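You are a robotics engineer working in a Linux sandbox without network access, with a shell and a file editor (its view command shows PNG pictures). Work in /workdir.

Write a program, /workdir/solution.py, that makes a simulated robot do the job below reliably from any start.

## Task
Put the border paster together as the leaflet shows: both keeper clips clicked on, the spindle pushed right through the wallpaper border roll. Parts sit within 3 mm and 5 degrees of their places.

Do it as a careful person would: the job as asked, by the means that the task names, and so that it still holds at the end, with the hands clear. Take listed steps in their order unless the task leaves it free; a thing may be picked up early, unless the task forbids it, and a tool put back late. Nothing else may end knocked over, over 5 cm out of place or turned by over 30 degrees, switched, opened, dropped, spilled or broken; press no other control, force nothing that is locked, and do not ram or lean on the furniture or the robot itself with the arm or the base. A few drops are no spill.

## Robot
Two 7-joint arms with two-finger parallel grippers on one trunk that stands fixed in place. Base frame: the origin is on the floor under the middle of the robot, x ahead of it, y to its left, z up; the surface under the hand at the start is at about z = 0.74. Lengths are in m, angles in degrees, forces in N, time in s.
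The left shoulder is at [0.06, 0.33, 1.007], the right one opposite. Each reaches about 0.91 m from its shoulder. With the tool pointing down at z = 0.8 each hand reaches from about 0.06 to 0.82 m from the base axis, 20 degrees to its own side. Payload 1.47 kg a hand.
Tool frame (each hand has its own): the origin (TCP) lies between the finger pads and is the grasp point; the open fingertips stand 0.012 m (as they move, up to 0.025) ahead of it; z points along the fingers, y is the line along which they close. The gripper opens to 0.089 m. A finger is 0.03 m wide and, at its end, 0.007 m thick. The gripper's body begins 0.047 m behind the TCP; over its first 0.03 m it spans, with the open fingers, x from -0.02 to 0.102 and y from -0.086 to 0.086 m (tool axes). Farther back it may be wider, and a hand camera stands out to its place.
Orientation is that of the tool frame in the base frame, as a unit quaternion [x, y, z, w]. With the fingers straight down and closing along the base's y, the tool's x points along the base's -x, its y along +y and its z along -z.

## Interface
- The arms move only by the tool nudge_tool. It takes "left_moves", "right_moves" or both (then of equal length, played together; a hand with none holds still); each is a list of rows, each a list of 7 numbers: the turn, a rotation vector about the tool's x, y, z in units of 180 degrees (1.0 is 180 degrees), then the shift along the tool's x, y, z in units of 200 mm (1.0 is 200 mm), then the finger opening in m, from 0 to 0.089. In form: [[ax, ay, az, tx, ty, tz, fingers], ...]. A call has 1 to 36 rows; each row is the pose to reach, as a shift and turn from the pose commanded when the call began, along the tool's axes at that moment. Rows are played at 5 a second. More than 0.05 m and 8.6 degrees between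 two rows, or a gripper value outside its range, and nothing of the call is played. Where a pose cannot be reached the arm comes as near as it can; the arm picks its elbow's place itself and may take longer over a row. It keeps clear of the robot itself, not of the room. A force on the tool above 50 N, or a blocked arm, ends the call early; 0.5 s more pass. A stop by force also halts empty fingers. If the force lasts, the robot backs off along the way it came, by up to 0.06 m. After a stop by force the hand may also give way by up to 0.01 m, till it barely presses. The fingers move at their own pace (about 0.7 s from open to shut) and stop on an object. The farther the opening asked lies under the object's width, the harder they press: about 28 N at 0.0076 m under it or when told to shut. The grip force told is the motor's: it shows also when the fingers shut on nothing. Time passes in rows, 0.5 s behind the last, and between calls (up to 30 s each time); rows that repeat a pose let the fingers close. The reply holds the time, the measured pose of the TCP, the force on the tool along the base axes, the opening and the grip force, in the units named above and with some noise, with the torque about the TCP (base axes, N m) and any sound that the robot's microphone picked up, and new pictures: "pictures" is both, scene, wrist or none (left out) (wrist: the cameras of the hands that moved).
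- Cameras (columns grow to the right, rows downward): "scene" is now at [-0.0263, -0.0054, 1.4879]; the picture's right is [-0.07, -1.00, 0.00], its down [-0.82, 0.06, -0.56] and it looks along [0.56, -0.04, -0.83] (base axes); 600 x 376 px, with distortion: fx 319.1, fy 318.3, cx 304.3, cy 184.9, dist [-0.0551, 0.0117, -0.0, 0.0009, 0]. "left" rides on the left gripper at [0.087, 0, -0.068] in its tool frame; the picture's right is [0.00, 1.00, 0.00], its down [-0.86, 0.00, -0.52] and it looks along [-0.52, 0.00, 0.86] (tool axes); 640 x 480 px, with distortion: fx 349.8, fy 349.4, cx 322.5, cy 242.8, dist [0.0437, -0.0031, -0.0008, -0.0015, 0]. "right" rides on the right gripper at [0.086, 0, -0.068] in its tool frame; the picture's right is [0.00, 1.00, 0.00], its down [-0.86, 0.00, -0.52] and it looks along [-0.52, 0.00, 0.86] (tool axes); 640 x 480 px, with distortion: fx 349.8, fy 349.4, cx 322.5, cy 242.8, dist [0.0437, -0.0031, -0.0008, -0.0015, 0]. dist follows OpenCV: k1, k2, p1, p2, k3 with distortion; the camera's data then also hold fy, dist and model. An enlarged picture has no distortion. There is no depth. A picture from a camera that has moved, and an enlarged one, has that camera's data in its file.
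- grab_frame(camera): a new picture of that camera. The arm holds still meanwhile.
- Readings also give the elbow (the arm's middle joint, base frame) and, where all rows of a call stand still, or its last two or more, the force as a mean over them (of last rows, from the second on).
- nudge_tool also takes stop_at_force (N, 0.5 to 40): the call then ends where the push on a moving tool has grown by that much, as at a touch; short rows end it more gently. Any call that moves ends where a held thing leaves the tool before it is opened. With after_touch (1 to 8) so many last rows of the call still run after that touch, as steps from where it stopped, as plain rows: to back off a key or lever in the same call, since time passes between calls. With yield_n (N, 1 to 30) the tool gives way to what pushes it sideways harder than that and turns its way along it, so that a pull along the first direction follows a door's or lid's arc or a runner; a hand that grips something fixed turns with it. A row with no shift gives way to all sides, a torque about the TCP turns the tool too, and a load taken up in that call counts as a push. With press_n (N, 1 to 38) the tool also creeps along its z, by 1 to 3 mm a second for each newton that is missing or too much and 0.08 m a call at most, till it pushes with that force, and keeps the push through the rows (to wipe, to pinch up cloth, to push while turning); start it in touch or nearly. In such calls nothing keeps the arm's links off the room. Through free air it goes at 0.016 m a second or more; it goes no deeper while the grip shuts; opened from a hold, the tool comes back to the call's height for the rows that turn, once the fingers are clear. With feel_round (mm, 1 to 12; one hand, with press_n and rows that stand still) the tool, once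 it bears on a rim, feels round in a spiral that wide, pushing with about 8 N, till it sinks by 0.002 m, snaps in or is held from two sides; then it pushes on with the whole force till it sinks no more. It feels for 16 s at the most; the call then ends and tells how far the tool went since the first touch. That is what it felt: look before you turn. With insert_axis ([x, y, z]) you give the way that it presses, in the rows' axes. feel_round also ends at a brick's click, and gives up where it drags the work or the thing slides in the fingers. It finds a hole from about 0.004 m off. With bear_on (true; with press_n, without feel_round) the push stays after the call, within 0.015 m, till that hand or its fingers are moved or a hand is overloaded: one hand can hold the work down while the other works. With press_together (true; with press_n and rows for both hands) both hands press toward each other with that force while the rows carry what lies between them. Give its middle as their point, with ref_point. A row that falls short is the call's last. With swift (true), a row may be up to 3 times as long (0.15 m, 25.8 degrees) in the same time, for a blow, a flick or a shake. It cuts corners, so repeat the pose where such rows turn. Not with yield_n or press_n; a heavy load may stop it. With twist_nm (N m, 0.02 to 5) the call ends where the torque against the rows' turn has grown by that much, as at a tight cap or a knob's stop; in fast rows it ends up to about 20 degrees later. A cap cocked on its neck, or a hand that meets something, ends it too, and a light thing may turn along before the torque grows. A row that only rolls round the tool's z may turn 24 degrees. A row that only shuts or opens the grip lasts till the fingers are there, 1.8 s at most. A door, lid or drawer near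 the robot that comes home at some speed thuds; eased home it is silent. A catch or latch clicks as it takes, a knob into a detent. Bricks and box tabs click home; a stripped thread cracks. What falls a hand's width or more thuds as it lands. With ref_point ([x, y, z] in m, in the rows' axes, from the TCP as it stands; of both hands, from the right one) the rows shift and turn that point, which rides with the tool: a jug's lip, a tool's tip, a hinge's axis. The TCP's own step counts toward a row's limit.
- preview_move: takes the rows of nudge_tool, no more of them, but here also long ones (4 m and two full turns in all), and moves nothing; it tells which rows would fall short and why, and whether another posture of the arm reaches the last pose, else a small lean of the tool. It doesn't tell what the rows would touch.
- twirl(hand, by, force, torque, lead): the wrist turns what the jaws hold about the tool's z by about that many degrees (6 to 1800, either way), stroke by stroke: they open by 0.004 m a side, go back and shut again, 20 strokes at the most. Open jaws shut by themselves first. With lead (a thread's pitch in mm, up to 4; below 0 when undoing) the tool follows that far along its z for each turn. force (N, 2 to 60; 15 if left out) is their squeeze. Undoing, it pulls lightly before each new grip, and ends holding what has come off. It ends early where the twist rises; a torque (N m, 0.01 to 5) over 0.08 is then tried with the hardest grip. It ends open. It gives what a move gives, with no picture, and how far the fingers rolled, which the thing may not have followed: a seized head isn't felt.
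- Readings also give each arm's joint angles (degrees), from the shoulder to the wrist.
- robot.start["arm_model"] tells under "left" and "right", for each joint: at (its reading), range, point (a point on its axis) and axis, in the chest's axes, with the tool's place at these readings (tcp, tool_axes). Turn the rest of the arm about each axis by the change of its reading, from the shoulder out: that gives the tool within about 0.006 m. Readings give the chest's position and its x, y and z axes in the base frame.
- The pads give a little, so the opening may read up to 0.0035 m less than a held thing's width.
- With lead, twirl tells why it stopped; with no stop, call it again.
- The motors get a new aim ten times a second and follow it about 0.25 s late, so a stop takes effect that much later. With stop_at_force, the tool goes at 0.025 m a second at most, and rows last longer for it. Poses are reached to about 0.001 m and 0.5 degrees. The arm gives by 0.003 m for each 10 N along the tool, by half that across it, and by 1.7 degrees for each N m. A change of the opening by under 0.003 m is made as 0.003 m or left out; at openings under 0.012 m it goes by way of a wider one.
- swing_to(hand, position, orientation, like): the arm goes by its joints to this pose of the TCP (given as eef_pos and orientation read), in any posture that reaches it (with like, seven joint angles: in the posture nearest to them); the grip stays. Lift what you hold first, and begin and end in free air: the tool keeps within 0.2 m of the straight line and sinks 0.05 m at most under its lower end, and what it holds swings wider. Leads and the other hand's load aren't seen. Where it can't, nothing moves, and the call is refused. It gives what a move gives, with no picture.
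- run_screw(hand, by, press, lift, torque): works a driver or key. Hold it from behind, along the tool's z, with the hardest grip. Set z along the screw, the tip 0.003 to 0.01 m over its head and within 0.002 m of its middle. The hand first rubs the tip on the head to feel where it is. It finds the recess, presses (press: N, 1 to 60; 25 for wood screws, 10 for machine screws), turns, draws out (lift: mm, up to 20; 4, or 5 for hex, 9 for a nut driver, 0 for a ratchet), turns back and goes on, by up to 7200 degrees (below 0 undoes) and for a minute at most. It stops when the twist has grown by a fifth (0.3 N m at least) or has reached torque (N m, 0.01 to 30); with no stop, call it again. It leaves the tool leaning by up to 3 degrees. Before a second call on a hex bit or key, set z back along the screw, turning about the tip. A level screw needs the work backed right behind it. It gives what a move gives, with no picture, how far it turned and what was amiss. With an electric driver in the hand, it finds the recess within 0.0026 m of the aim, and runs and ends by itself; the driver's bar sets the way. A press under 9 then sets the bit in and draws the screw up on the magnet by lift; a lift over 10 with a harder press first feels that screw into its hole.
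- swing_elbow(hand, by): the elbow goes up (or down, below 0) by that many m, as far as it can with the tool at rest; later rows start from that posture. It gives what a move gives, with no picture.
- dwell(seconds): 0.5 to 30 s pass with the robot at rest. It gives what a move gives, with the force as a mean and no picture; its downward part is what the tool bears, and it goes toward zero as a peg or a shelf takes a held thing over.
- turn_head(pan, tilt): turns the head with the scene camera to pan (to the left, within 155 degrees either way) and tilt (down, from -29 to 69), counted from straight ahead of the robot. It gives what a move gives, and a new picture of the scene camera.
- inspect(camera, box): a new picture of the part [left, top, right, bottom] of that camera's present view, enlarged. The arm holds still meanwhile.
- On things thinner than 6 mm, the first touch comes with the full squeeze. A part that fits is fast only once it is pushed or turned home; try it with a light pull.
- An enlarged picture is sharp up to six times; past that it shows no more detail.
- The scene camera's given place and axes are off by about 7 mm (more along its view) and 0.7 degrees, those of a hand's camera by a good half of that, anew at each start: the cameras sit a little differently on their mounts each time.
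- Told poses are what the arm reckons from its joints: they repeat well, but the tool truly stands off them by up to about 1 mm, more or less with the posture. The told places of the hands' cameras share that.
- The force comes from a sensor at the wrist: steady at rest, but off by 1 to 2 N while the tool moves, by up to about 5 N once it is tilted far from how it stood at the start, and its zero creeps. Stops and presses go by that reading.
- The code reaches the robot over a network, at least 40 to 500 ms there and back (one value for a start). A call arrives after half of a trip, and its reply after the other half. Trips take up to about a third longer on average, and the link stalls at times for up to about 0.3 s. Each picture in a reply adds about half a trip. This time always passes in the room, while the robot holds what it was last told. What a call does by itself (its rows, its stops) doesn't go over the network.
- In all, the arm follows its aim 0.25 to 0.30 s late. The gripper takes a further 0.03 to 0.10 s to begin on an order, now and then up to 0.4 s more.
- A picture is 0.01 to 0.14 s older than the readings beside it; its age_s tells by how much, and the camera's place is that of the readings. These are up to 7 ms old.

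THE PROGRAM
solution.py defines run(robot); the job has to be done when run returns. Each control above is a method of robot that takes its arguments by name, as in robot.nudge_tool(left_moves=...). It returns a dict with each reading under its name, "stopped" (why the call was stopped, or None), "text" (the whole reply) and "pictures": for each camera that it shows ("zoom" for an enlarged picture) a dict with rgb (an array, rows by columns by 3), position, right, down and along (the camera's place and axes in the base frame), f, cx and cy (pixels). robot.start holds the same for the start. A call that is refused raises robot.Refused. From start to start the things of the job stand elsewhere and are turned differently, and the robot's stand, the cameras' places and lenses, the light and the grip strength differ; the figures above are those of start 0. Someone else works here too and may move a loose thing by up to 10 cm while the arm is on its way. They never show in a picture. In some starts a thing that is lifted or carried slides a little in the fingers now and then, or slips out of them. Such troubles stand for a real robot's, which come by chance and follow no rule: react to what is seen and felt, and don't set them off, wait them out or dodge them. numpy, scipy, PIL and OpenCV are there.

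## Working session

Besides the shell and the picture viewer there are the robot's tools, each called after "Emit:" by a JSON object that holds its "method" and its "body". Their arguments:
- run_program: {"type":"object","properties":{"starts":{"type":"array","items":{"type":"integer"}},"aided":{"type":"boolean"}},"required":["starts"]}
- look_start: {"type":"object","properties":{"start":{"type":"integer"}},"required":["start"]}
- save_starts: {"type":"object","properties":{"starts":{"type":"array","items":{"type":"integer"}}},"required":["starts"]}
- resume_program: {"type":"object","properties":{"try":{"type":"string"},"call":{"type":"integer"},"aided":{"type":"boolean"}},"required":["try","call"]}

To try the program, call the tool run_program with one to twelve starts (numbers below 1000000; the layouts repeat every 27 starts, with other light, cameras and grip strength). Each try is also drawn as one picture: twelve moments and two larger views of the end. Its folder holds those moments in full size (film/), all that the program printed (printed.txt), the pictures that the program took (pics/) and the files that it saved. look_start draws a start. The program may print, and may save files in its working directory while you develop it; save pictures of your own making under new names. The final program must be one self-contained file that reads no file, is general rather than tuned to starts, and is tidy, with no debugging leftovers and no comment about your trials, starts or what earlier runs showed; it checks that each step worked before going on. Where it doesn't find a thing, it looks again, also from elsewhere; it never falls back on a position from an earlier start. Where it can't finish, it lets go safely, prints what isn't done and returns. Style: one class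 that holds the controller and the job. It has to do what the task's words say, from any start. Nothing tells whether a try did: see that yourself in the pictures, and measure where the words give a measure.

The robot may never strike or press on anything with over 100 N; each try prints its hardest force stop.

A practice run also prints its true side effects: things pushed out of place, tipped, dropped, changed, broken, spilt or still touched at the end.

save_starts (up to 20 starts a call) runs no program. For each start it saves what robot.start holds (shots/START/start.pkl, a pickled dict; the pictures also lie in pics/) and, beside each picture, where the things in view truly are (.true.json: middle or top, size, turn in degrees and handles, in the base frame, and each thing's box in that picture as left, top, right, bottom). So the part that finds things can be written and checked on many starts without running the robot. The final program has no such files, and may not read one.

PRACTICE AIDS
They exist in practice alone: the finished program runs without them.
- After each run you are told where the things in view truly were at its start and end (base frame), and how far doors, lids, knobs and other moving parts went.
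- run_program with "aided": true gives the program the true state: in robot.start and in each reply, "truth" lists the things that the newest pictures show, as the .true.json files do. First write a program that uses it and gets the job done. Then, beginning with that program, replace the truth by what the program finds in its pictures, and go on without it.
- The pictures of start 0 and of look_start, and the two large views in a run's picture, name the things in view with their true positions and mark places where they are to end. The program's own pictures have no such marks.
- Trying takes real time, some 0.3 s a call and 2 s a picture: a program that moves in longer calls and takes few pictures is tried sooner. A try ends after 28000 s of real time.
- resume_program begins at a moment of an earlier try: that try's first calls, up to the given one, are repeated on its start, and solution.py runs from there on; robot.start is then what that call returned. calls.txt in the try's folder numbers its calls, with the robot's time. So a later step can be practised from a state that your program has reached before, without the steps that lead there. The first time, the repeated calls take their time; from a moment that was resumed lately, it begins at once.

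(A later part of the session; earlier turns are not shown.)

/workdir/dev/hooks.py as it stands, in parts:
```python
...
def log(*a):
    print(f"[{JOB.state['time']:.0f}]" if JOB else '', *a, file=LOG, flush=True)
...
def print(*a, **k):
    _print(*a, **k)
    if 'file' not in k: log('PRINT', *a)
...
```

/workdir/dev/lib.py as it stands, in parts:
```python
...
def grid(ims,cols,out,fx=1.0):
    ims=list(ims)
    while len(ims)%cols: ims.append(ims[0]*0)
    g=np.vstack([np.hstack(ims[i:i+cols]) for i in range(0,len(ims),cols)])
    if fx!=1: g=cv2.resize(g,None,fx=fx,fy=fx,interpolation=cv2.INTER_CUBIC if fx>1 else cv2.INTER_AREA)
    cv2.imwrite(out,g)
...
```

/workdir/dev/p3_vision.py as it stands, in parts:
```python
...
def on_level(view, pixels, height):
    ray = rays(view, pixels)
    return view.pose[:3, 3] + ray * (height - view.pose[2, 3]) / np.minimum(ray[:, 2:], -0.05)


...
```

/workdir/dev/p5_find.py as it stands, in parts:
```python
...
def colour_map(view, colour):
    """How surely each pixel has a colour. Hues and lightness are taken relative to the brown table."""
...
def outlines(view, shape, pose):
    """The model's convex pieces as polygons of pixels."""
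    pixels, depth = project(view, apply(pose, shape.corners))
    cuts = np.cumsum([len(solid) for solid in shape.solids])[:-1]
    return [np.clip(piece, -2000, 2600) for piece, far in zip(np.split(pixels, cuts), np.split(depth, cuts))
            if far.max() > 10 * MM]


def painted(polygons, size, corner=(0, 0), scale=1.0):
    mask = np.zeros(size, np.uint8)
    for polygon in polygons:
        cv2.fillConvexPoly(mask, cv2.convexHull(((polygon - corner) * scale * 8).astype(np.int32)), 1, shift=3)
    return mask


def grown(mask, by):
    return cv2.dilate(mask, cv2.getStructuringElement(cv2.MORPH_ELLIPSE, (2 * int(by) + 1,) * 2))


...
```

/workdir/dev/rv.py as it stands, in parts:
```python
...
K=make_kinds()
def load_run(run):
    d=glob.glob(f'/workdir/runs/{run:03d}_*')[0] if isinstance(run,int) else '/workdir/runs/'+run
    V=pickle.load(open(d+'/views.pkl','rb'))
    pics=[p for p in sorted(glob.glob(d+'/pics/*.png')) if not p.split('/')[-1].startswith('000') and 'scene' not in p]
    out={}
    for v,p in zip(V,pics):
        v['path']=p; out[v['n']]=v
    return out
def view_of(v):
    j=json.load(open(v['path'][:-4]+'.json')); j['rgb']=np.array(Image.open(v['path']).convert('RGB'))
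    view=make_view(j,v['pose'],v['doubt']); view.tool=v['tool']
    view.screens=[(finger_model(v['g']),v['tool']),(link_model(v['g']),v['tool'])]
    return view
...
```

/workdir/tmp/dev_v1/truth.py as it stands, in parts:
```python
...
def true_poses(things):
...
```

```bash
cd /workdir && cat dev/p4_arm.py; cat dev/hooks.py dev/truth.py dev/rv.py dev/lib.py dev/sub.py dev/off.py dev/dry.py dev/build.sh
```

```text
# ---------------------------------------------------------------- the arm and its gripper

WIDE_OPEN = 0.089
DOWN = turn("y", 180)
CAMERA_MOUNT = shift(0.0865, 0, -0.068) @ turn("y", -31.15) @ turn("z", 90)


def tip_reach(opening):
    """How far the fingertips stand ahead of the tool's origin; they swing on 55 mm links."""
    return np.sqrt(0.055 ** 2 - (opening / 2 - 0.009) ** 2) - 0.0303


def finger_model(opening):
    y, tip = opening / 2 / MM, tip_reach(opening) / MM
    outline = ((13.2, tip - 0.85), (14.6, tip - 2.25), (14.6, tip - 38))
    pad = np.array([(side * x, face, z) for side in (-1, 1) for face in (y, y + 2) for x, z in outline])
    return model(mirrored([pad, box((-14.6, 14.6), (y + 2, y + 7.6), (tip - 39.1, tip)),
                           box((-7.5, 7.5), (y + 7.6, y + 13.3), (tip - 36, tip - 10.4))], 1), step=1.0)


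def link_model(opening):
    y, tip = opening / 2 / MM, tip_reach(opening) / MM
    outline = [(y + 2, tip - 37), (y + 18, tip - 37), (y + 44, tip - 64), (y - 2, tip - 64)]
    return model(mirrored([bar((-14, 14), outline)], 1), step=8.0)


def hand_boxes(wide, narrow):
    """Boxes (low and high corner, one side of y) round a hand that moves between two openings, with room to spare."""
    inner, outer = narrow / 2 / MM, wide / 2 / MM
    back, tip = sorted(tip_reach(np.array([wide, narrow])) / MM)
    return np.array([[(-15.8, inner, back - 40), (15.8, outer + 8.2, tip + 1.5)],
                     [(-9, inner, back - 40), (9, outer + 14.5, tip - 9)],
                     [(-17, inner, back - 52), (17, outer + 23, tip - 36)],
                     [(-17, inner - 1, back - 60), (17, outer + 33, tip - 43)],
                     [(-19, inner - 2, -110), (19, max(outer + 45, 58), tip - 53)],
                     [(-23, -1, -84), (27, 52, -44)],
                     [(-62, -1, -330), (50, 60, -78)],
                     [(71, -1, -104), (106, 18, -62)],
                     [(27, -1, -140), (100, 14, -80)]]) * MM


def room_in(boxes, points):
    """The least gap between points and boxes that lie on both sides of y."""
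    if not len(points):
        return np.inf
    points = np.c_[points[:, 0], np.abs(points[:, 1]), points[:, 2]].T[:, :, None]
    gaps = [np.maximum(boxes[:, 0, axis] - points[axis], points[axis] - boxes[:, 1, axis]) for axis in range(3)]
    return np.maximum(np.maximum(gaps[0], gaps[1]), gaps[2]).min()


def lowest(boxes, pose):
    up = pose[2, :3]
    return pose[2, 3] + (np.minimum(boxes[:, 0] * up, boxes[:, 1] * up)[:, [0, 2]].sum(axis=1)
                         - abs(up[1]) * boxes[:, 1, 1]).min()


def make_arm(description, chest):
    tool = shift(*(chest + description["tcp"]))
    tool[:3, :3] = Rotation.from_matrix(np.array(description["tool_axes"]).T).as_matrix()
    return SimpleNamespace(points=chest + description["point"], axes=unit(np.array(description["axis"])), tool=tool,
                           zero=np.array(description["at"]), limits=np.array(description["range"]))


def arm_chain(arm, joints):
    """The tool's pose at these joint angles, and the joints' points and axes."""
    pose, points, axes = np.eye(4), [], []
    for point, axis, change in zip(arm.points, arm.axes, (joints - arm.zero) * DEG):
        points.append(apply(pose, point))
        axes.append(pose[:3, :3] @ axis)
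        step = twist(np.r_[axis * change, 0, 0, 0])
        pose = pose @ at(step, point - apply(step, point))
    return pose @ arm.tool, np.array(points), np.array(axes)


def solve_joints(arm, pose, joints, fixed=()):
    """Joint angles for a tool pose, found from those given; None if there are none."""
    joints = np.array(joints, float)
    free = [index for index in range(7) if index not in fixed]
    for step in range(25):
        reached, points, axes = arm_chain(arm, joints)
        spin = cv2.Rodrigues(pose[:3, :3] @ reached[:3, :3].T)[0][:, 0]
        miss = np.r_[pose[:3, 3] - reached[:3, 3], 0.3 * spin]
        if np.linalg.norm(miss) < 0.5 * MM:
            return np.r_[joints[:6], (joints[6] + 180) % 360 - 180]
        if step == 0:
            joints[6] += spin @ axes[6] / DEG
        else:
            slopes = np.c_[np.cross(axes, reached[:3, 3] - points), 0.3 * axes][free]
            change = np.linalg.solve(slopes @ slopes.T + 1e-4 * np.eye(len(free)), slopes @ miss) / DEG
            joints[free] += change * min(1, 25 / np.abs(change).max())
    return None


def leeway(arm, joints):
    """Degrees left to the nearest joint limit or to a stretched elbow."""
    if joints is None:
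        return 0.0
    return min((joints - arm.limits[:, 0]).min(), (arm.limits[:, 1] - joints).min(), joints[3] - 20)


def posture(arm, pose, near=None):
    """Joint angles for a tool pose, or None. The elbow stays on top; near the shoulder the wrist folds under."""
    wrist = apply(pose, [0, 0, -0.24]) - arm.points[0]
    if not 0.16 < np.linalg.norm(wrist) < 0.8:
        return None
    bearing = heading(wrist) * arm.axes[0, 2]
    starts = [] if near is None else [(near, ())]
    starts.append(([bearing, 15, 0, 100, 0, 70, 0], (2,)))
    if np.linalg.norm(wrist) < 0.27:
        starts += [([bearing - side * 50, 15, side * 60, 150, side * 145, -28, 0], (4,)) for side in (1, -1)]
    for start, fixed in starts:
        joints = solve_joints(arm, pose, start, fixed)
        if leeway(arm, joints) > 7:
            return joints
    return None


def between(start, end, step):
    """Poses along the straight way from start to end, at most step apart."""
    spin = untwist(end @ inverse(start))[:3]
    way = end[:3, 3] - start[:3, 3]
    count = int(max(np.linalg.norm(way) / step, np.linalg.norm(spin) / DEG / min(8, step / MM))) + 1
    return [at(twist(np.r_[spin * share, 0, 0, 0]) @ start, start[:3, 3] + way * share)
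            for share in np.arange(1, count + 1) / count]


def raised(pose, by):
    return shift(z=by) @ pose


def camera_pose(target, bearing, slope, distance):
    """The tool pose whose camera sees the target from this distance, looking along bearing and down by slope."""
    camera = turn("z", bearing) @ turn("y", slope + 8 - 90 + 31.15) @ DOWN @ CAMERA_MOUNT
    sight = apply(turn("z", bearing) @ turn("y", slope), [distance, 0, 0])
    return at(camera, target - sight) @ inverse(CAMERA_MOUNT)


def gap_between(first, second):
    """The distance between two poses, a degree of turn counting as two millimetres."""
    error = untwist(inverse(first) @ second)
    return np.hypot(np.linalg.norm(error[3:]), np.linalg.norm(error[:3]) / DEG * 2 * MM)


def nearby(tool, cloud):
    """The cloud's points round the hand, in the tool's axes."""
    points = apply(inverse(tool), cloud)
    return points[(np.abs(points[:, 0]) < 0.14) & (np.abs(points[:, 1]) < 0.13) & (points[:, 2] < 0.06)]


def solve_mount(sightings, frame):
    """The camera's mount and the frame's pose, from views with the frame's pose in each and the fingers."""
    def unpack(values):
        return CAMERA_MOUNT @ twist(values[:6]), shift(*values[6:9]) @ turn("z", values[9] / DEG)

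    def misses(values):
        mount, pose = unpack(values)
        errors = [untwist(inverse(view.tool) @ pose @ inverse(mount @ seen)) / ([0.08 * DEG] * 3 + [0.4 * MM] * 3)
                  for view, seen in sightings]
        errors += [untwist(mount @ seen) / ([0.3 * DEG] * 3 + [0.3 * MM] * 3) for seen in fingers]
        return np.concatenate(errors + [values[:6] / ([0.5 * DEG] * 3 + [4 * MM] * 3)])

    fingers = []
    values = np.r_[np.zeros(6), frame[:3, 3], heading(frame[:, 0]) * DEG]
    values = least_squares(misses, values, x_scale=1e-3, loss="soft_l1").x
    for view, _ in sightings:
        camera = unpack(values)[0]
        close = SimpleNamespace(**{**vars(view), "pose": camera, "screens": []})
        fit = fit_edges([close], view.screens[0][0], np.eye(4), [0.1 * DEG] * 3 + [1 * MM] * 3, 1.5 * MM)
        if fit.share > 0.45:
            fingers.append(inverse(camera) @ fit.pose)
    return unpack(least_squares(misses, values, x_scale=1e-3, loss="soft_l1").x)


# ---------------------------------------------------------------- grips

PICK_GAPS = (0.024, 0.013, 0.007)
PUT_GAPS = (0.008, 0.005)
SPINDLE_RUN = 0.192


def leans(kind, pose):
    """Poses, each with a cost, that are all the same to a thing: a round one may be taken from aside."""
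    if not kind.round:
        return [(0.0, pose)]
    level = pose @ turn("x", -np.arctan2(pose[2, 1], pose[2, 2]) / DEG)
    return [(abs(lean) / 10, level @ turn("x", lean)) for lean in (0, 12, -12, 25, -25)]


def grips(kind, pose):
    """Ways to hold a thing that lies so, the best first: cost, pinch, and the thing's pose in the tool's axes."""
    found = []
    for pinch in kind.pinches:
        if abs(pose[2, pinch.axis]) > 0.4:
            continue
        closing, steepest = np.eye(3)[pinch.axis], np.argmax(np.abs(pose[2, :3]))
        inward = -np.sign(pose[2, steepest]) * np.eye(3)[steepest]
        across = np.cross(closing, inward)
        slides = kind.slide * np.array([0, 0.5, -0.5, 1, -1]) if kind.slide else [0]
        shallower = [less for less in (0, 2 * MM, 4 * MM) if not kind.round or pinch.depth - less > 2.4 * MM]
        for side, tilt, less, slide in itertools.product((1, -1), (0, 15, -15, 30, -30, 45, -45, 60), shallower, slides):
            axes = np.eye(4)
            axes[:3, :3] = np.column_stack([side * across, side * closing, inward])
            corner = 15 * MM * np.sin(tilt * DEG)
            tips = pinch.point + inward * (pinch.depth - less - abs(corner)) + across * (side * corner + slide)
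            grip = inverse(at(axes @ turn("y", tilt), tips) @ shift(z=-tip_reach(pinch.width)))
            if room_in(hand_boxes(pinch.width, pinch.width)[5:], apply(grip, kind.shape.skin)) > 0:
                lever = abs(pinch.point @ across + slide) / MM
                found.append((abs(tilt) / 13 + less / MM / 3 + min(lever / 15, 2.5), pinch, grip))
    return sorted(found, key=lambda choice: choice[0])


def drags(frame):
    """Yields ways to drag the frame, the shortest first: a pinch, and a path in the frame's own axes.

    Held by one wall the frame follows like a trailer. So it is only drawn along
    the line to the hand, and turned about a point beyond its middle.
    """
    pulls = np.arange(-3, 4) * 0.04
    choices = itertools.product(frame.pinches, pulls, range(-135, 136, 15), pulls)
    for pinch, before, degrees, after in sorted(choices, key=lambda way: abs(way[2]) / 500 + abs(way[1]) + abs(way[3])):
        if degrees or (before and not after):
            line = unit(pinch.point * [1, 1, 0])
            pivot, path = shift(*(-0.057 * line)), [np.eye(4)]
            for step, count in ((shift(*(np.sign(before) * 0.02 * line)), abs(before) / 0.02),
                                (pivot @ turn("z", np.sign(degrees) * 7.5) @ inverse(pivot), abs(degrees) / 7.5),
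                                (shift(*(np.sign(after) * 0.02 * line)), abs(after) / 0.02)):
                for _ in range(round(count)):
                    path.append(path[-1] @ step)
            yield pinch, path


# ================= development hooks =================
import pickle, time, traceback
np.set_printoptions(precision=2, suppress=True, linewidth=220)
LOG = open('log.txt', 'w'); VIEWS = []; JOB = None
def log(*a):
    print(f"[{JOB.state['time']:.0f}]" if JOB else '', *a, file=LOG, flush=True)
def err6(A, B):
    e = untwist(inverse(A) @ B); return np.r_[e[3:] / MM, e[:3] / DEG].round(1).tolist()
class Spy:
    def __init__(s, robot): s.r = robot; s.start = robot.start; s.Refused = robot.Refused; s.n = 0; s.truth = robot.start.get('truth'); s.snap = True
    def __getattr__(s, name):
        def call(**k):
            try: r = getattr(s.r, name)(**k)
            except s.r.Refused as e: log('   REFUSED', name, str(e)[:200]); raise
            s.n += 1
            if r.get('truth'): s.truth = r['truth']
            h = k.get('hand') or ('left' if 'left_moves' in k else 'right')
            if r.get('stopped') and 'as much as was asked' not in r['stopped']: log(f'   #{s.n} stop', r['stopped'][:90], r[h + '_contact_force'])
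            for l in r['text'].split('\n'):
                if 'sound' in l or 'heard' in l or 'microphone' in l: log(f'   #{s.n}', l[:120])
            return r
        return call
def wrap(name, before=None, after=None):
    f = getattr(PasterJob, name)
    def g(self, *a, **k):
        if before: before(self, *a, **k)
        r = f(self, *a, **k)
        if after: after(self, r, *a, **k)
        return r
    setattr(PasterJob, name, g)
def a_look(self, v, hand, *a, **k):
    v.n = self.robot.n
    VIEWS.append(dict(n=v.n, hand=hand, pose=v.pose, tool=v.tool, doubt=v.doubt, g=self.opening(hand), table=self.table, truth=self.robot.truth, held=self.held and (self.held.name, self.held.grip.copy()), view=v,
                      before={n: (t.kind.name, t.pose.copy(), t.lost, t.place is not None) for n, t in self.things.items()}))
def note(self):
    if VIEWS: VIEWS[-1]['after'] = {n: (t.kind.name, t.pose.copy(), t.lost, t.place is not None) for n, t in self.things.items()}
wrap('look', after=a_look)
def terr(self, t):
    tr = self.robot.truth
    if not tr: return ''
    c = [T for n, T, _ in true_poses(tr if isinstance(tr, list) else tr['things']) if n == t.kind.name]
    if not c: return '?'
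    T = min(c, key=lambda T: np.linalg.norm((T - t.pose)[:3, 3])); return ((t.pose - T)[:3, 3] / MM).round().astype(int).tolist()
def b_dis(s, views, names, wanted=None): s.known = {n: t for n, t in s.things.items() if not t.lost}
def a_dis(s, r, views, names, wanted=None):
    note(s); new = [f"{n}{terr(s, t)}" for n, t in s.things.items() if not t.lost and s.known.get(n) is not t]
    un = [n for n in s.unfound() if n in names and n != 'pot']
    if new or un: log(f'  #{s.robot.n} discover', wanted or '', 'new', *new, 'unfound', un)
wrap('discover', before=b_dis, after=a_dis)
def a_obs(s, r, v, wanted=None):
    b = VIEWS[-1]['before']
    moved = [f"{n}{np.linalg.norm((b[n][1] - t.pose)[:3, 3]) * 1000:.0f}" for n, t in s.things.items() if n in b and np.linalg.norm((b[n][1] - t.pose)[:3, 3]) > 0.004]
    e = terr(s, s.things[wanted]) if wanted in s.things else ''
    if moved or e == '?' or (e and max(map(abs, e)) > 1): log(f'  #{v.n} observe', wanted, e, 'moved', *moved)
wrap('observe', after=a_obs)
wrap('calibrate', after=lambda s, r, h: log('mount', h, err6(CAMERA_MOUNT, s.mounts[h]), 'table', round(s.table, 4), 'frame', s.frame.pose[:3, 3] / MM, round(heading(s.frame.pose[:, 0]), 2), terr(s, s.frame)))
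wrap('fit_part', before=lambda s, t, p: log('STEP', t.name, f'#{s.robot.n}'))
wrap('set_aside', before=lambda s, t, p: log('ASIDE', t.name, f'#{s.robot.n}', (p[:3, 3] / MM).round(), round(heading(p[:, 0]))))
wrap('choose_drag', after=lambda s, r, st: log('DRAG', f'#{s.robot.n}', r[0].point / MM, err6(np.eye(4), r[1][-1])))
wrap('drag_frame', after=lambda s, r, st: log('  dragged', s.frame.pose[:3, 3] / MM, round(heading(s.frame.pose[:, 0]), 2), terr(s, s.frame)))
wrap('search', before=lambda s, n: n in s.unfound() and log('SEARCH', n, f'#{s.robot.n}'))
def a_take(s, p, *a):
    z = p.pick.tool[:3, 2]; log(f'  took {p.hand} cost {getattr(p, "cost", 0):.1f} tilt {angle(z, np.array([0, 0, -1.])):.0f} gaps {p.pick.gap*1000:.0f}/{p.put.gap*1000 if hasattr(p, "put") else 0:.0f} g {s.opening(p.hand)*1000:.1f} F {s.state[p.hand+"_grip_force"]} q {p.pick.joints.round().astype(int).tolist()}')
wrap('take', after=a_take)
def lag(s, hand): return ((s.tool(hand) - s.aims[hand])[:3, 3] @ s.frame.pose[:3, :3] / MM).round(1).tolist()
def a_round(s, r, hand, force): log(f'   #{s.robot.n} ROUND', [l for l in s.state['text'].split('\n') if not l.startswith(('left', 'right', 'chest', 'head', 'time', 'truth'))], s.state[hand + '_contact_force'])
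wrap('feel_round', after=a_round)
def snapshot(s, steps):
    d = {k: v for k, v in vars(s).items() if k not in ('robot', 'state', 'known')}
    for t in s.things.values(): t.view.layers = {}
    if SNAP: pickle.dump((d, len(steps), [h for h in HANDS if s.mounts[h] is CAMERA_MOUNT]), open(f'state_{s.robot.n}.pkl', 'wb'))
SNAP = True
wrap('advance', before=snapshot)
def resume(job, path):
    d, n, _ = pickle.load(open(path, 'rb')); vars(job).update(d)
    job.work([(job.kinds[name], place) for name, place in make_steps()][-n:])
def a_feel(s, r, hand, *a, **k):
    if s.state['stopped'] or r > 0.002: log(f'   #{s.robot.n} feel', k.get('force', 6), 'stop' if s.state['stopped'] else 'ran', f'short {r * 1000:.1f}', s.state[hand + '_contact_force'])
wrap('feel_to', after=a_feel)
_fh = fit_held
def fit_held(view, kind, grip, things, *a):
    f = _fh(view, kind, grip, things, *a); e = err6(view.tool @ shift(z=0.01), f.pose @ inverse(grip) @ shift(z=0.01))
    JOB.lastheld = f"#{view.n} held {f.share:.2f}/{f.count} slid {[e[0], e[2], e[4]]}"; return f
wrap('measure_held', after=lambda s, r: note(s))
def b_mf(s, v): s.f0 = s.frame.pose.copy()
def a_mf(s, r, v):
    note(s); h = s.held; e = err6(s.f0, s.frame.pose)
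    if h: log(' ', s.lastheld, *(['frame', e] if max(map(abs, e)) > 0.6 else []), 'off', err6(s.frame.pose @ h.place, s.things[h.name].pose) if hasattr(h, 'place') else '', 'lag', lag(s, h.hand))
wrap('measure_frame', before=b_mf, after=a_mf)
_fe = fit_edges
def fit_edges(*a, **k):
    global LASTFIT
    LASTFIT = _fe(*a, **k); return LASTFIT
wrap('check_fitted', after=lambda s, r, t, v: log(f'  #{v.n} fitted {LASTFIT.share:.2f}/{LASTFIT.count}', err6(t.pose, LASTFIT.pose), 'true', terr(s, t)))
_print = print
def print(*a, **k):
    _print(*a, **k)
    if 'file' not in k: log('PRINT', *a)
def run(robot):
    global JOB
    JOB = PasterJob(Spy(robot)); t0 = time.process_time()
    try: MAIN(JOB)
    except Exception: log(traceback.format_exc()); _print('CRASH')
    log('END cpu', round(time.process_time() - t0))
    pickle.dump([{k: x for k, x in v.items() if k != 'view'} for v in VIEWS], open('views.pkl', 'wb'))
MAIN = lambda job: job.run()
TRUE_NAMES={'paster frame':'frame','paste trough':'trough','white bearing block':'white block','blue bearing block':'blue block','ribbed paste roller':'paste roller','press roller':'press roller','guide rod':'rod','roll spindle':'spindle','wiper bar':'wiper','wallpaper border roll':'roll','keeper clip':'clip','roller rest':'rest','leaflet':'leaflet'}
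def true_poses(things):
    out=[]
    for t in things:
        n=TRUE_NAMES.get(t['name'])
        if n is None or 'yaw' not in t: continue
        T=shift(*t['centre'])@turn('z',t['yaw'])
        if n in('frame','rest','leaflet'): T[2,3]=0.74
        if n=='leaflet': T=T@shift(y=-0.0955)
        out.append((n,T,t))
    return out
# helpers to reload a run's views
exec(open('/workdir/dev/lib.py').read())
import glob
from PIL import Image
exec(open('/workdir/dev/truth.py').read())
K=make_kinds()
def load_run(run):
    d=glob.glob(f'/workdir/runs/{run:03d}_*')[0] if isinstance(run,int) else '/workdir/runs/'+run
    V=pickle.load(open(d+'/views.pkl','rb'))
    pics=[p for p in sorted(glob.glob(d+'/pics/*.png')) if not p.split('/')[-1].startswith('000') and 'scene' not in p]
    out={}
    for v,p in zip(V,pics):
        v['path']=p; out[v['n']]=v
    return out
def view_of(v):
    j=json.load(open(v['path'][:-4]+'.json')); j['rgb']=np.array(Image.open(v['path']).convert('RGB'))
    view=make_view(j,v['pose'],v['doubt']); view.tool=v['tool']
    view.screens=[(finger_model(v['g']),v['tool']),(link_model(v['g']),v['tool'])]
    return view
def things_of(v,key='after'):
    d=v.get(key) or v['before']
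    return {n:SimpleNamespace(name=n,kind=K[k],pose=p,lost=l,place=pl or None) for n,(k,p,l,pl) in d.items()}
def draw(v,key='after',fx=1.0,flip=False):
    return overlay(view_of(v),[(t.kind.shape,t.pose) for t in things_of(v,key).values() if not t.lost and t.name!='leaflet'],fx,flip)
if __name__=='__main__' and len(sys.argv)>2 and sys.argv[0].endswith('rv.py'):
    V=load_run(int(sys.argv[1]) if sys.argv[1].isdigit() else sys.argv[1]); ims=[]
    for a in sys.argv[2:]:
        raw=a.endswith('r'); v=V[int(a.rstrip('r'))]
        im=view_of(v).rgb[:,:,::-1].copy() if raw else draw(v)
        cv2.putText(im,a,(5,20),0,0.6,(0,255,255),2); ims.append(im)
    grid(ims,min(2,len(ims)) if len(ims)<=4 else 3,'/workdir/tmp/v.png',1.0 if len(ims)<=4 else 0.8)
import pickle,time,sys,json
exec(''.join(open(f'/workdir/dev/{n}.py').read() for n in ('p1_geom','p2_models','p3_vision','p4_arm','p5_find')))
np.set_printoptions(precision=2,suppress=True,linewidth=200)
def overlay(view,items,fx=1,flip=True,screens=()):
    im=cv2.resize(view.rgb[:,:,::-1],None,fx=fx,fy=fx,interpolation=cv2.INTER_CUBIC)
    for k,(sh,T) in enumerate(items):
        P,_,_=seen_edges(view,sh,T,[o for j,o in enumerate(items) if j!=k]+list(screens))
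        if len(P):
            for u,v in (project(view,P)[0]+0.5)*fx-0.5: cv2.circle(im,(int(u*16),int(v*16)),13,(255,0,255),-1,cv2.LINE_AA,4)
    return np.ascontiguousarray(im[::-1,::-1]) if flip else im
def grid(ims,cols,out,fx=1.0):
    ims=list(ims)
    while len(ims)%cols: ims.append(ims[0]*0)
    g=np.vstack([np.hstack(ims[i:i+cols]) for i in range(0,len(ims),cols)])
    if fx!=1: g=cv2.resize(g,None,fx=fx,fy=fx,interpolation=cv2.INTER_CUBIC if fx>1 else cv2.INTER_AREA)
    cv2.imwrite(out,g)
def fmt(T):
    e=Rotation.from_matrix(T[:3,:3]).as_euler('ZYX',degrees=True); return f"p {T[:3,3]*1000} ypr {e}"
def sub(p,*pairs):
    p='/workdir/dev/'+p; s=open(p).read()
    for a,b in zip(pairs[::2],pairs[1::2]):
        assert s.count(a)==1,(p,a,s.count(a))
        s=s.replace(a,b)
    open(p,'w').write(s)
def swap(p,start,end,new):
    p='/workdir/dev/'+p; s=open(p).read(); assert s.count(start)==1,(start,s.count(start))
    a=s.index(start); b=s.index(end,a) if end else len(s)
    open(p,'w').write(s[:a]+new+s[b:])
# offline harness: a job with true poses and no robot
import pickle,time,sys,json,glob
exec(''.join(open(f'/workdir/dev/{n}.py').read() for n in ('p1_geom','p2_models','p3_vision','p4_arm','p5_find','p6_job','truth')))
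np.set_printoptions(precision=2,suppress=True,linewidth=200)
def true_list(s):
    seen={}
    for f in glob.glob(f'/workdir/shots/{s}/pics/000_*.true.json'):
        j=json.load(open(f)); j=j['things'] if isinstance(j,dict) else j
        for t in j: seen[(t['name'],tuple(np.round(t.get('centre',[0]),2)))]=t
    return true_poses(list(seen.values()))
def offline(s):
    job=PasterJob(SimpleNamespace(start=pickle.load(open(f'/workdir/shots/{s}/start.pkl','rb'))))
    for n,T,_ in true_list(s):
        name=[k for k,v in job.roster.items() if v.name==n and k not in job.things][0]
        job.things[name]=SimpleNamespace(name=name,kind=job.kinds[n],pose=T,lost=False,place=None,merit=1,view=None)
    return job
exec(open('/workdir/dev/off.py').read())
class Dry(PasterJob):
    def search(s,name):
        if name in s.things: s.things[name].lost=False
    def fit_part(s,t,place):
        p=s.plan_fitting(t,place); t.place=p.place; s.move_frame_to(s.frame.pose); s.active=p.hand
        if p.cost>3.5 or t.name=='spindle': s.out.append(f"{t.name}:{p.hand[0]}{p.cost:.1f}")
    def set_aside(s,t,pose): s.out.append(f"ASIDE({t.name} {((pose-t.pose)[:3,3]*1000).round().astype(int).tolist()})"); t.pose=pose
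    def drag_frame(s,steps):
        pinch,path=s.choose_drag(steps); new=s.frame.pose@path[-1]
        s.out.append(f"DRAG({steps[0][0].name} {((new-s.frame.pose)[:2,3]*1000).round().astype(int).tolist()} {heading(path[-1][:,0]):.0f})"); s.move_frame_to(new)
def dry(n):
    job=offline(n); job.__class__=Dry; job.out=[]; t0=time.time()
    if 'leaflet' not in job.things:
        job.out.append('noleaflet')
    job.worktop=ConvexHull(np.vstack([apply(t.pose,t.kind.shape.corners)[:,:2] for t in job.things.values()])).equations
    miss=[k for k in job.unfound() if k not in('pot','leaflet')]
    steps=[(job.kinds[k],p) for k,p in make_steps()]; tries=0; yaw=heading(job.frame.pose[:,0])
    while steps:
        try:
            tries+=1
            if tries>4: raise RuntimeError('loops')
            if job.advance(steps): steps,tries=steps[1:],0
        except RuntimeError as e:
            job.out.append(f'FAIL[{e}]'); k,p=steps[0]; steps,tries=steps[1:],0
            for t in job.loose():
                if t.kind is k: t.place=p; job.move_frame_to(job.frame.pose); break
    print(n,f'yaw{yaw:.0f}',miss or '',*job.out,f'{time.time()-t0:.0f}s',flush=True)
for a in sys.argv[1:]: dry(int(a))
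#!/bin/bash
# build.sh [dev [extra]]
cd /workdir/dev
cat p1_geom.py p2_models.py p3_vision.py p4_arm.py p5_find.py p6_job.py > ../solution.py
if [ "$1" = dev ]; then cat truth.py hooks.py >> ../solution.py; [ -n "$2" ] && cat "$2" >> ../solution.py; fi
python3 -m py_compile ../solution.py && wc -l ../solution.py
```

```bash
cd /workdir && cat > tmp/m.py <<'E'
import cv2,numpy as np
ims=[]
for s in range(20):
    im=cv2.imread(f'/workdir/shots/{s}/pics/000_left.png'); im=cv2.resize(im,(320,240),interpolation=cv2.INTER_AREA); cv2.putText(im,str(s),(5,20),0,0.6,(0,255,255),2); ims.append(im)
cv2.imwrite('/workdir/tmp/v.png',np.vstack([np.hstack(ims[i:i+5]) for i in range(0,20,5)]))
E
python3 tmp/m.py; ls runs; ls runs/013_start1/pics | wc -l; ls runs/013_start5/pics | wc -l;  ls runs/013_start9/pics | wc -l; cat shots/0/pics/000_left.json
```

```text
002_start0
003_start0
004_start0
005_start0
006_start0
007_start0
008_start0
009_start0
010_start0
011_start0
012_start0
013_start0
013_start1
013_start5
013_start9
102
138
82
{"position": [0.3579, 0.1273, 1.0774], "right": [-0.0031, 1.0, -0.0032], "down": [0.8568, 0.0043, 0.5157], "along": [0.5157, -0.0012, -0.8568], "f": 349.8, "cx": 322.5, "cy": 242.8, "fy": 349.4, "dist": [0.0437, -0.0031, -0.0008, -0.0015, 0], "model": "radial", "age_s": 0.03}
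```

View /workdir/tmp/v.png

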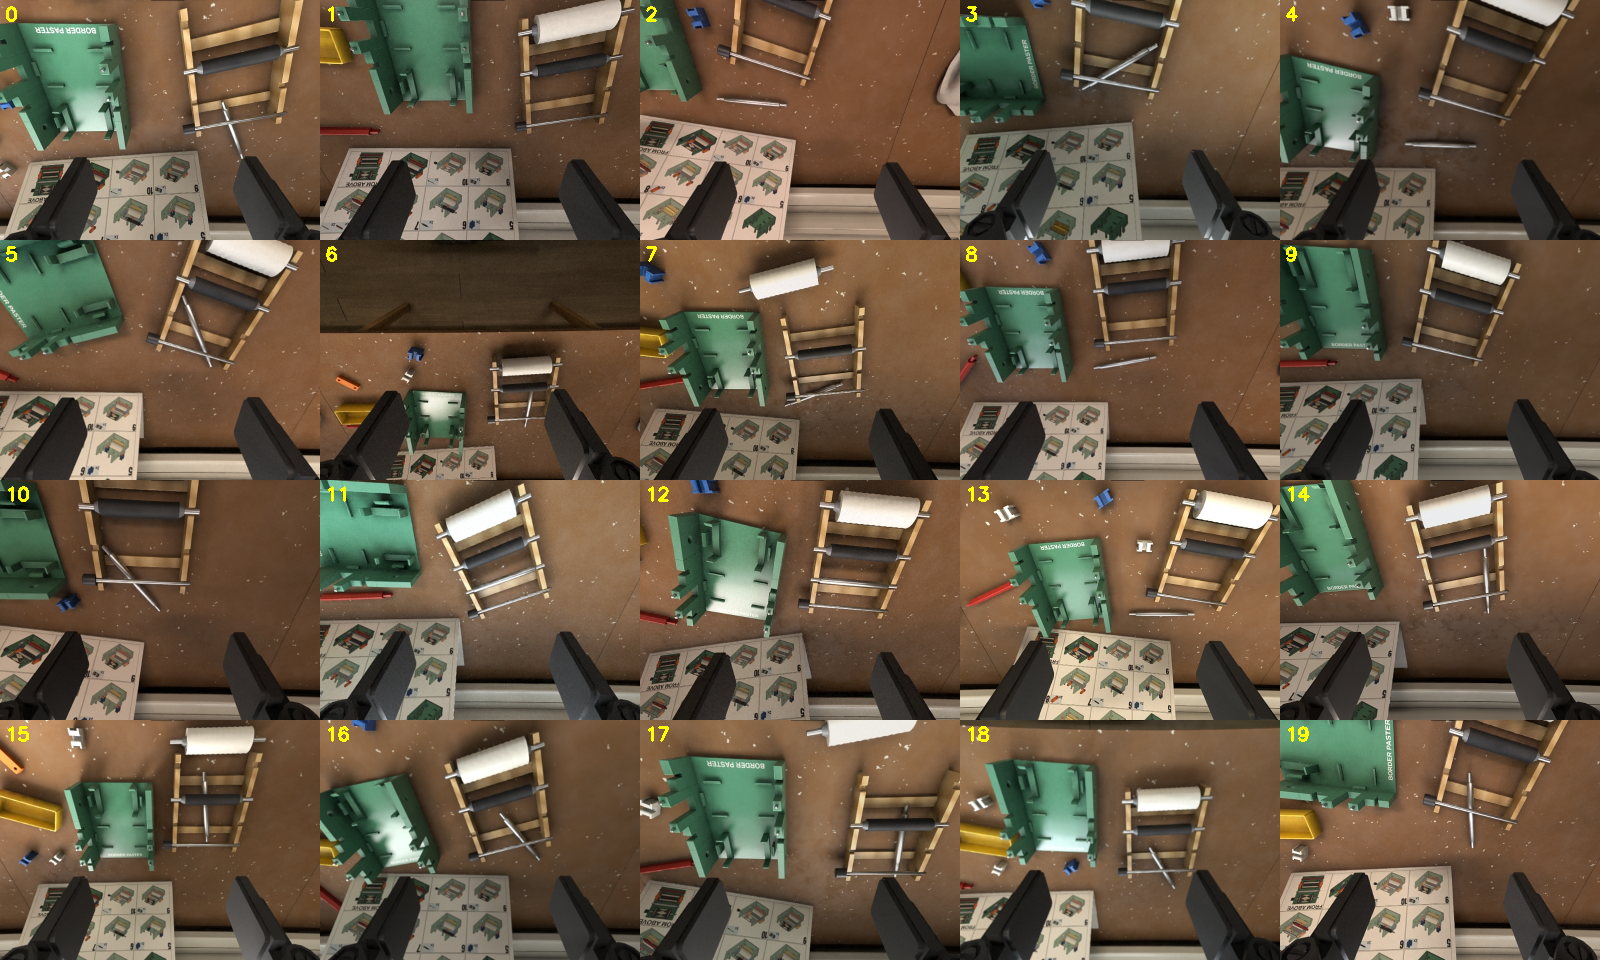

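```bash
cd /workdir && cat > tmp/m.py <<'E'
exec(open('dev/rv.py').read().split("if __name__")[0])
for run in ('013_start1','013_start5','013_start9','013_start0'):
    V=load_run(run); print(run,len(V))
    ks=list(V)
    for n in ks[::max(1,len(ks)//12)]:
        v=V[n]; view=view_of(v)
        free=view.valid.copy()
        fing=painted(outlines(view,*view.screens[0]),free.shape)
        fing=cv2.erode(fing,np.ones((9,9)))>0
        for sh,T in view.screens: free&=grown(painted(outlines(view,sh,T),free.shape),10)==0
        tr=v['truth']; tr=tr if isinstance(tr,list) else tr['things']
        for nm,T,_ in true_poses(tr): free&=grown(painted(outlines(view,K[nm].shape,T),free.shape),10)==0
        px=np.argwhere(free)[::50,::-1]; P=on_level(view,px,0.74); ok=(P[:,0]>0.25)&(P[:,0]<0.7)&(abs(P[:,1])<0.6); px=px[ok]
        L=np.log(view.rgb.astype(float)+6); t=np.dstack([L[...,1],L[...,0]-L[...,1],L[...,2]-L[...,1]])
        m=view.rgb.reshape(-1,3).mean(0)
        print(n,v['hand'][0],'table',np.median(t[px[:,1],px[:,0]],0),'fing',np.median(t[fing&view.valid],0),'mean',m.round(0))
E
python3 tmp/m.py
```

```text
013_start1 47
7 r table [ 4.3  -0.08 -0.1 ] fing [ 3.33 -0.34  0.12] mean [53. 69. 65.]
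13 r table [ 4.42 -0.08 -0.1 ] fing [ 3.81 -0.36  0.15] mean [57. 75. 70.]
20 l table [ 4.44  0.29 -0.28] fing [ 3.43  0.1  -0.12] mean [90. 78. 60.]
26 l table [ 4.47  0.29 -0.29] fing [ 3.53  0.07 -0.12] mean [89. 78. 57.]
32 l table [ 4.49  0.3  -0.3 ] fing [ 3.78  0.06 -0.02] mean [98. 80. 61.]
39 r table [ 4.49 -0.08 -0.1 ] fing [ 3.74 -0.37  0.14] mean [62. 80. 74.]
45 r table [ 4.36 -0.07 -0.12] fing [ 3.69 -0.39  0.13] mean [68. 87. 85.]
53 r table [ 4.43 -0.06 -0.12] fing [ 3.74 -0.32  0.12] mean [71. 85. 78.]
62 l table [ 4.32  0.31 -0.3 ] fing [ 3.47  0.09 -0.06] mean [86. 66. 51.]
70 l table [ 4.48  0.29 -0.3 ] fing [ 3.71  0.05 -0.05] mean [82. 71. 54.]
78 l table [ 4.33  0.3  -0.3 ] fing [ 3.61  0.08 -0.05] mean [83. 76. 63.]
87 r table [ 4.53 -0.07 -0.12] fing [ 3.64 -0.34  0.15] mean [67. 78. 72.]
96 l table [ 4.3   0.31 -0.31] fing [ 3.5   0.1  -0.07] mean [89. 67. 50.]
103 r table [ 4.5  -0.07 -0.11] fing [ 3.33 -0.34  0.15] mean [60. 79. 77.]
112 l table [ 4.38  0.31 -0.3 ] fing [ 3.22  0.12 -0.11] mean [95. 73. 56.]
121 r table [ 4.56 -0.06 -0.11] fing [ 3.5  -0.31  0.12] mean [76. 83. 75.]
013_start5 65
7 r table [ 4.33  0.29 -0.3 ] fing [ 3.58  0.04 -0.05] mean [76. 68. 52.]
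18 l table [ 4.5   0.31 -0.32] fing [ 3.99  0.04 -0.07] mean [91. 81. 61.]
28 l table [ 4.52  0.31 -0.33] fing [3.81 0.02 0.  ] mean [97. 79. 59.]
45 r table [ 4.43  0.24 -0.21] fing [ 3.43  0.07 -0.24] mean [63. 64. 41.]
67 r table [ 4.42  0.28 -0.29] fing [ 3.3   0.04 -0.1 ] mean [78. 71. 51.]
88 r table [ 4.39  0.28 -0.29] fing [ 3.4   0.06 -0.04] mean [65. 57. 46.]
113 l table [ 4.63  0.31 -0.31] fing [ 3.78  0.05 -0.07] mean [119. 108.  88.]
133 l table [ 4.62  0.3  -0.31] fing [ 3.91  0.05 -0.02] mean [88. 81. 67.]
151 l table [ 4.26  0.31 -0.33] fing [ 3.61  0.06 -0.06] mean [100.  89.  69.]
171 l table [ 4.55  0.31 -0.32] fing [ 3.58  0.06 -0.07] mean [92. 84. 66.]
192 l table [ 4.6   0.3  -0.31] fing [ 3.56  0.14 -0.12] mean [107.  80.  59.]
212 r table [ 4.53  0.29 -0.31] fing [4.11 0.   0.03] mean [119.  98.  80.]
225 r table [ 4.48  0.3  -0.31] fing [ 3.58  0.09 -0.07] mean [95. 70. 52.]
013_start9 37
7 r table [ 4.16  0.26 -0.29] fing [ 3.47  0.05 -0.06] mean [71. 65. 50.]
13 r table [ 4.38  0.26 -0.29] fing [ 3.4   0.02 -0.06] mean [78. 71. 54.]
20 l table [ 4.19  0.26 -0.29] fing [ 3.74  0.   -0.05] mean [78. 71. 54.]
26 l table [ 4.2   0.27 -0.31] fing [ 3.76  0.02 -0.05] mean [91. 78. 61.]
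33 r table [ 4.14  0.28 -0.31] fing [ 3.74  0.   -0.05] mean [81. 72. 56.]
39 r table [ 4.45  0.27 -0.31] fing [ 3.83  0.02 -0.02] mean [84. 77. 58.]
51 r table [ 4.06  0.25 -0.26] fing [ 3.37  0.11 -0.23] mean [83. 72. 44.]
58 r table [ 4.08  0.23 -0.22] fing [ 3.22  0.08 -0.27] mean [66. 65. 42.]
65 r table [ 4.03  0.24 -0.25] fing [ 3.26  0.06 -0.29] mean [64. 66. 42.]
76 r table [ 4.42  0.29 -0.31] fing [ 3.93  0.02 -0.01] mean [101.  83.  65.]
84 r table [ 4.36  0.28 -0.33] fing [ 3.4   0.08 -0.09] mean [87. 67. 51.]
91 r table [ 4.41  0.29 -0.32] fing [ 3.91  0.02 -0.01] mean [99. 82. 64.]
99 r table [ 4.38  0.28 -0.33] fing [ 3.43  0.08 -0.09] mean [89. 69. 52.]
013_start0 128
8 r table [ 4.45  0.26 -0.34] fing [ 3.43  0.03 -0.1 ] mean [89. 83. 62.]
30 r table [ 4.72  0.26 -0.36] fing [ 4.08  0.02 -0.05] mean [118. 103.  77.]
68 r table [ 4.52  0.26 -0.34] fing [ 3.64  0.02 -0.11] mean [99. 89. 63.]
112 r table [ 4.57  0.23 -0.28] fing [ 3.56  0.04 -0.1 ] mean [86. 77. 61.]
156 r table [ 4.62  0.25 -0.34] fing [ 3.4   0.   -0.14] mean [110.  85.  61.]
197 r table [ 4.65  0.27 -0.37] fing [ 3.95  0.02 -0.05] mean [119.  91.  62.]
245 r table [ 4.74  0.26 -0.37] fing [ 4.14  0.   -0.05] mean [109. 100.  76.]
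285 l table [ 4.49  0.29 -0.32] fing [ 3.47  0.14 -0.16] mean [110.  86.  64.]
321 r table [ 4.38  0.25 -0.34] fing [ 3.74  0.   -0.09] mean [88. 87. 70.]
357 r table [ 4.58  0.25 -0.33] fing [ 3.26  0.   -0.17] mean [95. 87. 65.]
399 r table [ 4.54  0.24 -0.32] fing [ 3.22 -0.05 -0.15] mean [86. 81. 62.]
441 r table [ 4.5   0.26 -0.34] fing [ 3.18  0.   -0.17] mean [89. 81. 61.]
481 r table [ 4.61  0.27 -0.35] fing [ 3.33  0.09 -0.16] mean [112.  87.  62.]
```

```bash
cd /workdir && cut -c1-170 runs/013_start9/log.txt | grep -v "held\|feel\|stop" | head -60; echo; cut -c1-170 runs/013_start5/log.txt | grep -n "discover\|observe\|PRINT\|SEARCH" | head -50
```

```text
[11]   #5 discover  new leaflet? frame[0, 3, 4] unfound []
[29] mount right [2.0, 1.8, -0.8, -0.3, -0.1, -0.5] table 0.7406 frame [416.69   0.01 740.6 ] 89.18 [0, 1, 1]
[52] mount left [-0.2, -0.9, 0.7, 0.4, 0.5, -0.2] table 0.7405 frame [417.12  -0.37 740.52] 89.09 [0, 1, 1]
[68]   #31 discover  new rest? unfound []
[68]   #31 discover  new paste roller[-1, -1, -2] white block 1[1, 1, 0] wiper[1, 1, 0] clip 1[0, -1, 0] roll[1, 1, 6] blue block 1[0, 0, 0] pot? trough[2, -2, 1] rod[441
[68] SEARCH spindle #31
[91]   #33 discover spindle new unfound ['spindle']
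[96]   #35 discover spindle new unfound ['spindle']
[102]   #37 discover spindle new unfound ['spindle']
[108]   #39 discover spindle new unfound ['spindle']
[113]   #41 discover spindle new spindle[108, -160, -25] unfound []
[113]   #41 observe spindle [108, -160, -25] moved
[113] STEP trough #41
[126]   took right cost 0.5 tilt 0 gaps 24/8 g 56.0 F 28.6 q [27, 1, 0, 155, 0, 25, -8]
[164]   #69 fitted 0.92/338 [0.9, 0.4, 0.1, 0.1, -0.5, 0.1] true [1, 0, 1]
[164] STEP white block 1 #69
[171]   #74 discover white block 1 new unfound ['white block 1']
[171] PRINT Setback: the white block 1 is not where it was seen.
[171] SEARCH white block 1 #74
[174]   #76 observe white block 1 [0, 1, 0] moved roll4
[174] STEP white block 1 #76
[180]   #79 discover white block 1 new unfound ['white block 1']
[180]   #79 observe white block 1 [0, 1, 0] moved roll4
[180] PRINT Setback: the white block 1 is not where it was seen.
[180] SEARCH white block 1 #79
[184] STEP white block 1 #81
[190]   #84 discover white block 1 new unfound ['white block 1']
[190] PRINT Setback: the white block 1 is not where it was seen.
[190] SEARCH white block 1 #84
[194] STEP white block 1 #86
[199]   #89 discover white block 1 new unfound ['white block 1']
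[199] PRINT Setback: the white block 1 is not where it was seen.
[199] SEARCH white block 1 #89
[203] STEP white block 1 #91
[208]   #94 discover white block 1 new unfound ['white block 1']
[208] PRINT Setback: the white block 1 is not where it was seen.
[208] SEARCH white block 1 #94
[212] STEP white block 1 #96
[218]   #99 discover white block 1 new unfound ['white block 1']
[218] PRINT Setback: the white block 1 is not where it was seen.
[222] PRINT Not done: white block, white block, paste roller, blue block, blue block, press roller, clip, clip, wiper, rod, roll, spindle
[222] END cpu 48

1:[11]   #5 discover  new frame[-3, 8, -1] leaflet? unfound []
2:[19]   #7 discover  new frame[-3, 5, 8] unfound []
3:[24]   #9 discover  new frame[5, -4, 11] unfound []
5:[45]   #18 discover  new frame[3, -6, 10] unfound []
7:[72]   #31 discover  new unfound ['rest']
8:[72]   #31 discover  new clip 1[2, -1, 1] white block 1[1, 0, 1] wiper[1, -1, 1] paste roller[0, 1, -3] blue block 1[1, -1, 1] roll[1, 0, 3] trough[2, 0, 1] spindle[3, -9
22:[178] PRINT Setback: the fingers missed the white block 1.
23:[178] SEARCH white block 1 #75
26:[195] PRINT Setback: the fingers missed the white block 1.
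27:[195] SEARCH white block 1 #83
35:[241]   #106 discover paste roller new press roller[1, 1, -1] unfound []
36:[241]   #106 observe paste roller [1, 2, 0] moved press roller23
75:[458]   #210 discover wiper new unfound ['wiper']
76:[458] PRINT Setback: the wiper is not where it was seen.
77:[458] SEARCH wiper #210
79:[471]   #215 discover wiper new unfound ['wiper']
80:[471] PRINT Setback: the wiper is not where it was seen.
81:[471] SEARCH wiper #215
83:[484]   #220 discover wiper new unfound ['wiper']
84:[484] PRINT Setback: the wiper is not where it was seen.
85:[484] SEARCH wiper #220
87:[497]   #225 discover wiper new unfound ['wiper']
88:[497] PRINT Setback: the wiper is not where it was seen.
89:[497] SEARCH wiper #225
91:[510]   #230 discover wiper new unfound ['wiper']
92:[510] PRINT Setback: the wiper is not where it was seen.
93:[510] SEARCH wiper #230
95:[523]   #235 discover wiper new unfound ['wiper']
96:[523] PRINT Setback: the wiper is not where it was seen.
97:[526] PRINT Not done: wiper, rod, roll, spindle
```

```bash
cd /workdir && cat > tmp/m.py <<'E'
exec(open('dev/rv.py').read().split("if __name__")[0])
ims=[]
for run,n,c in (('013_start9',74,'pale'),('013_start5',210,'red'),('013_start5',26,'wood')):
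    V=load_run(run); v=V[n]; view=view_of(v)
    ims+= [view.rgb[:,:,::-1].copy(), cv2.cvtColor((colour_map(view,c)*255).astype(np.uint8),cv2.COLOR_GRAY2BGR)]
grid(ims[::2]+ims[1::2],3,'tmp/v.png',0.85)
E
python3 tmp/m.py
```

```text
(no output)
```

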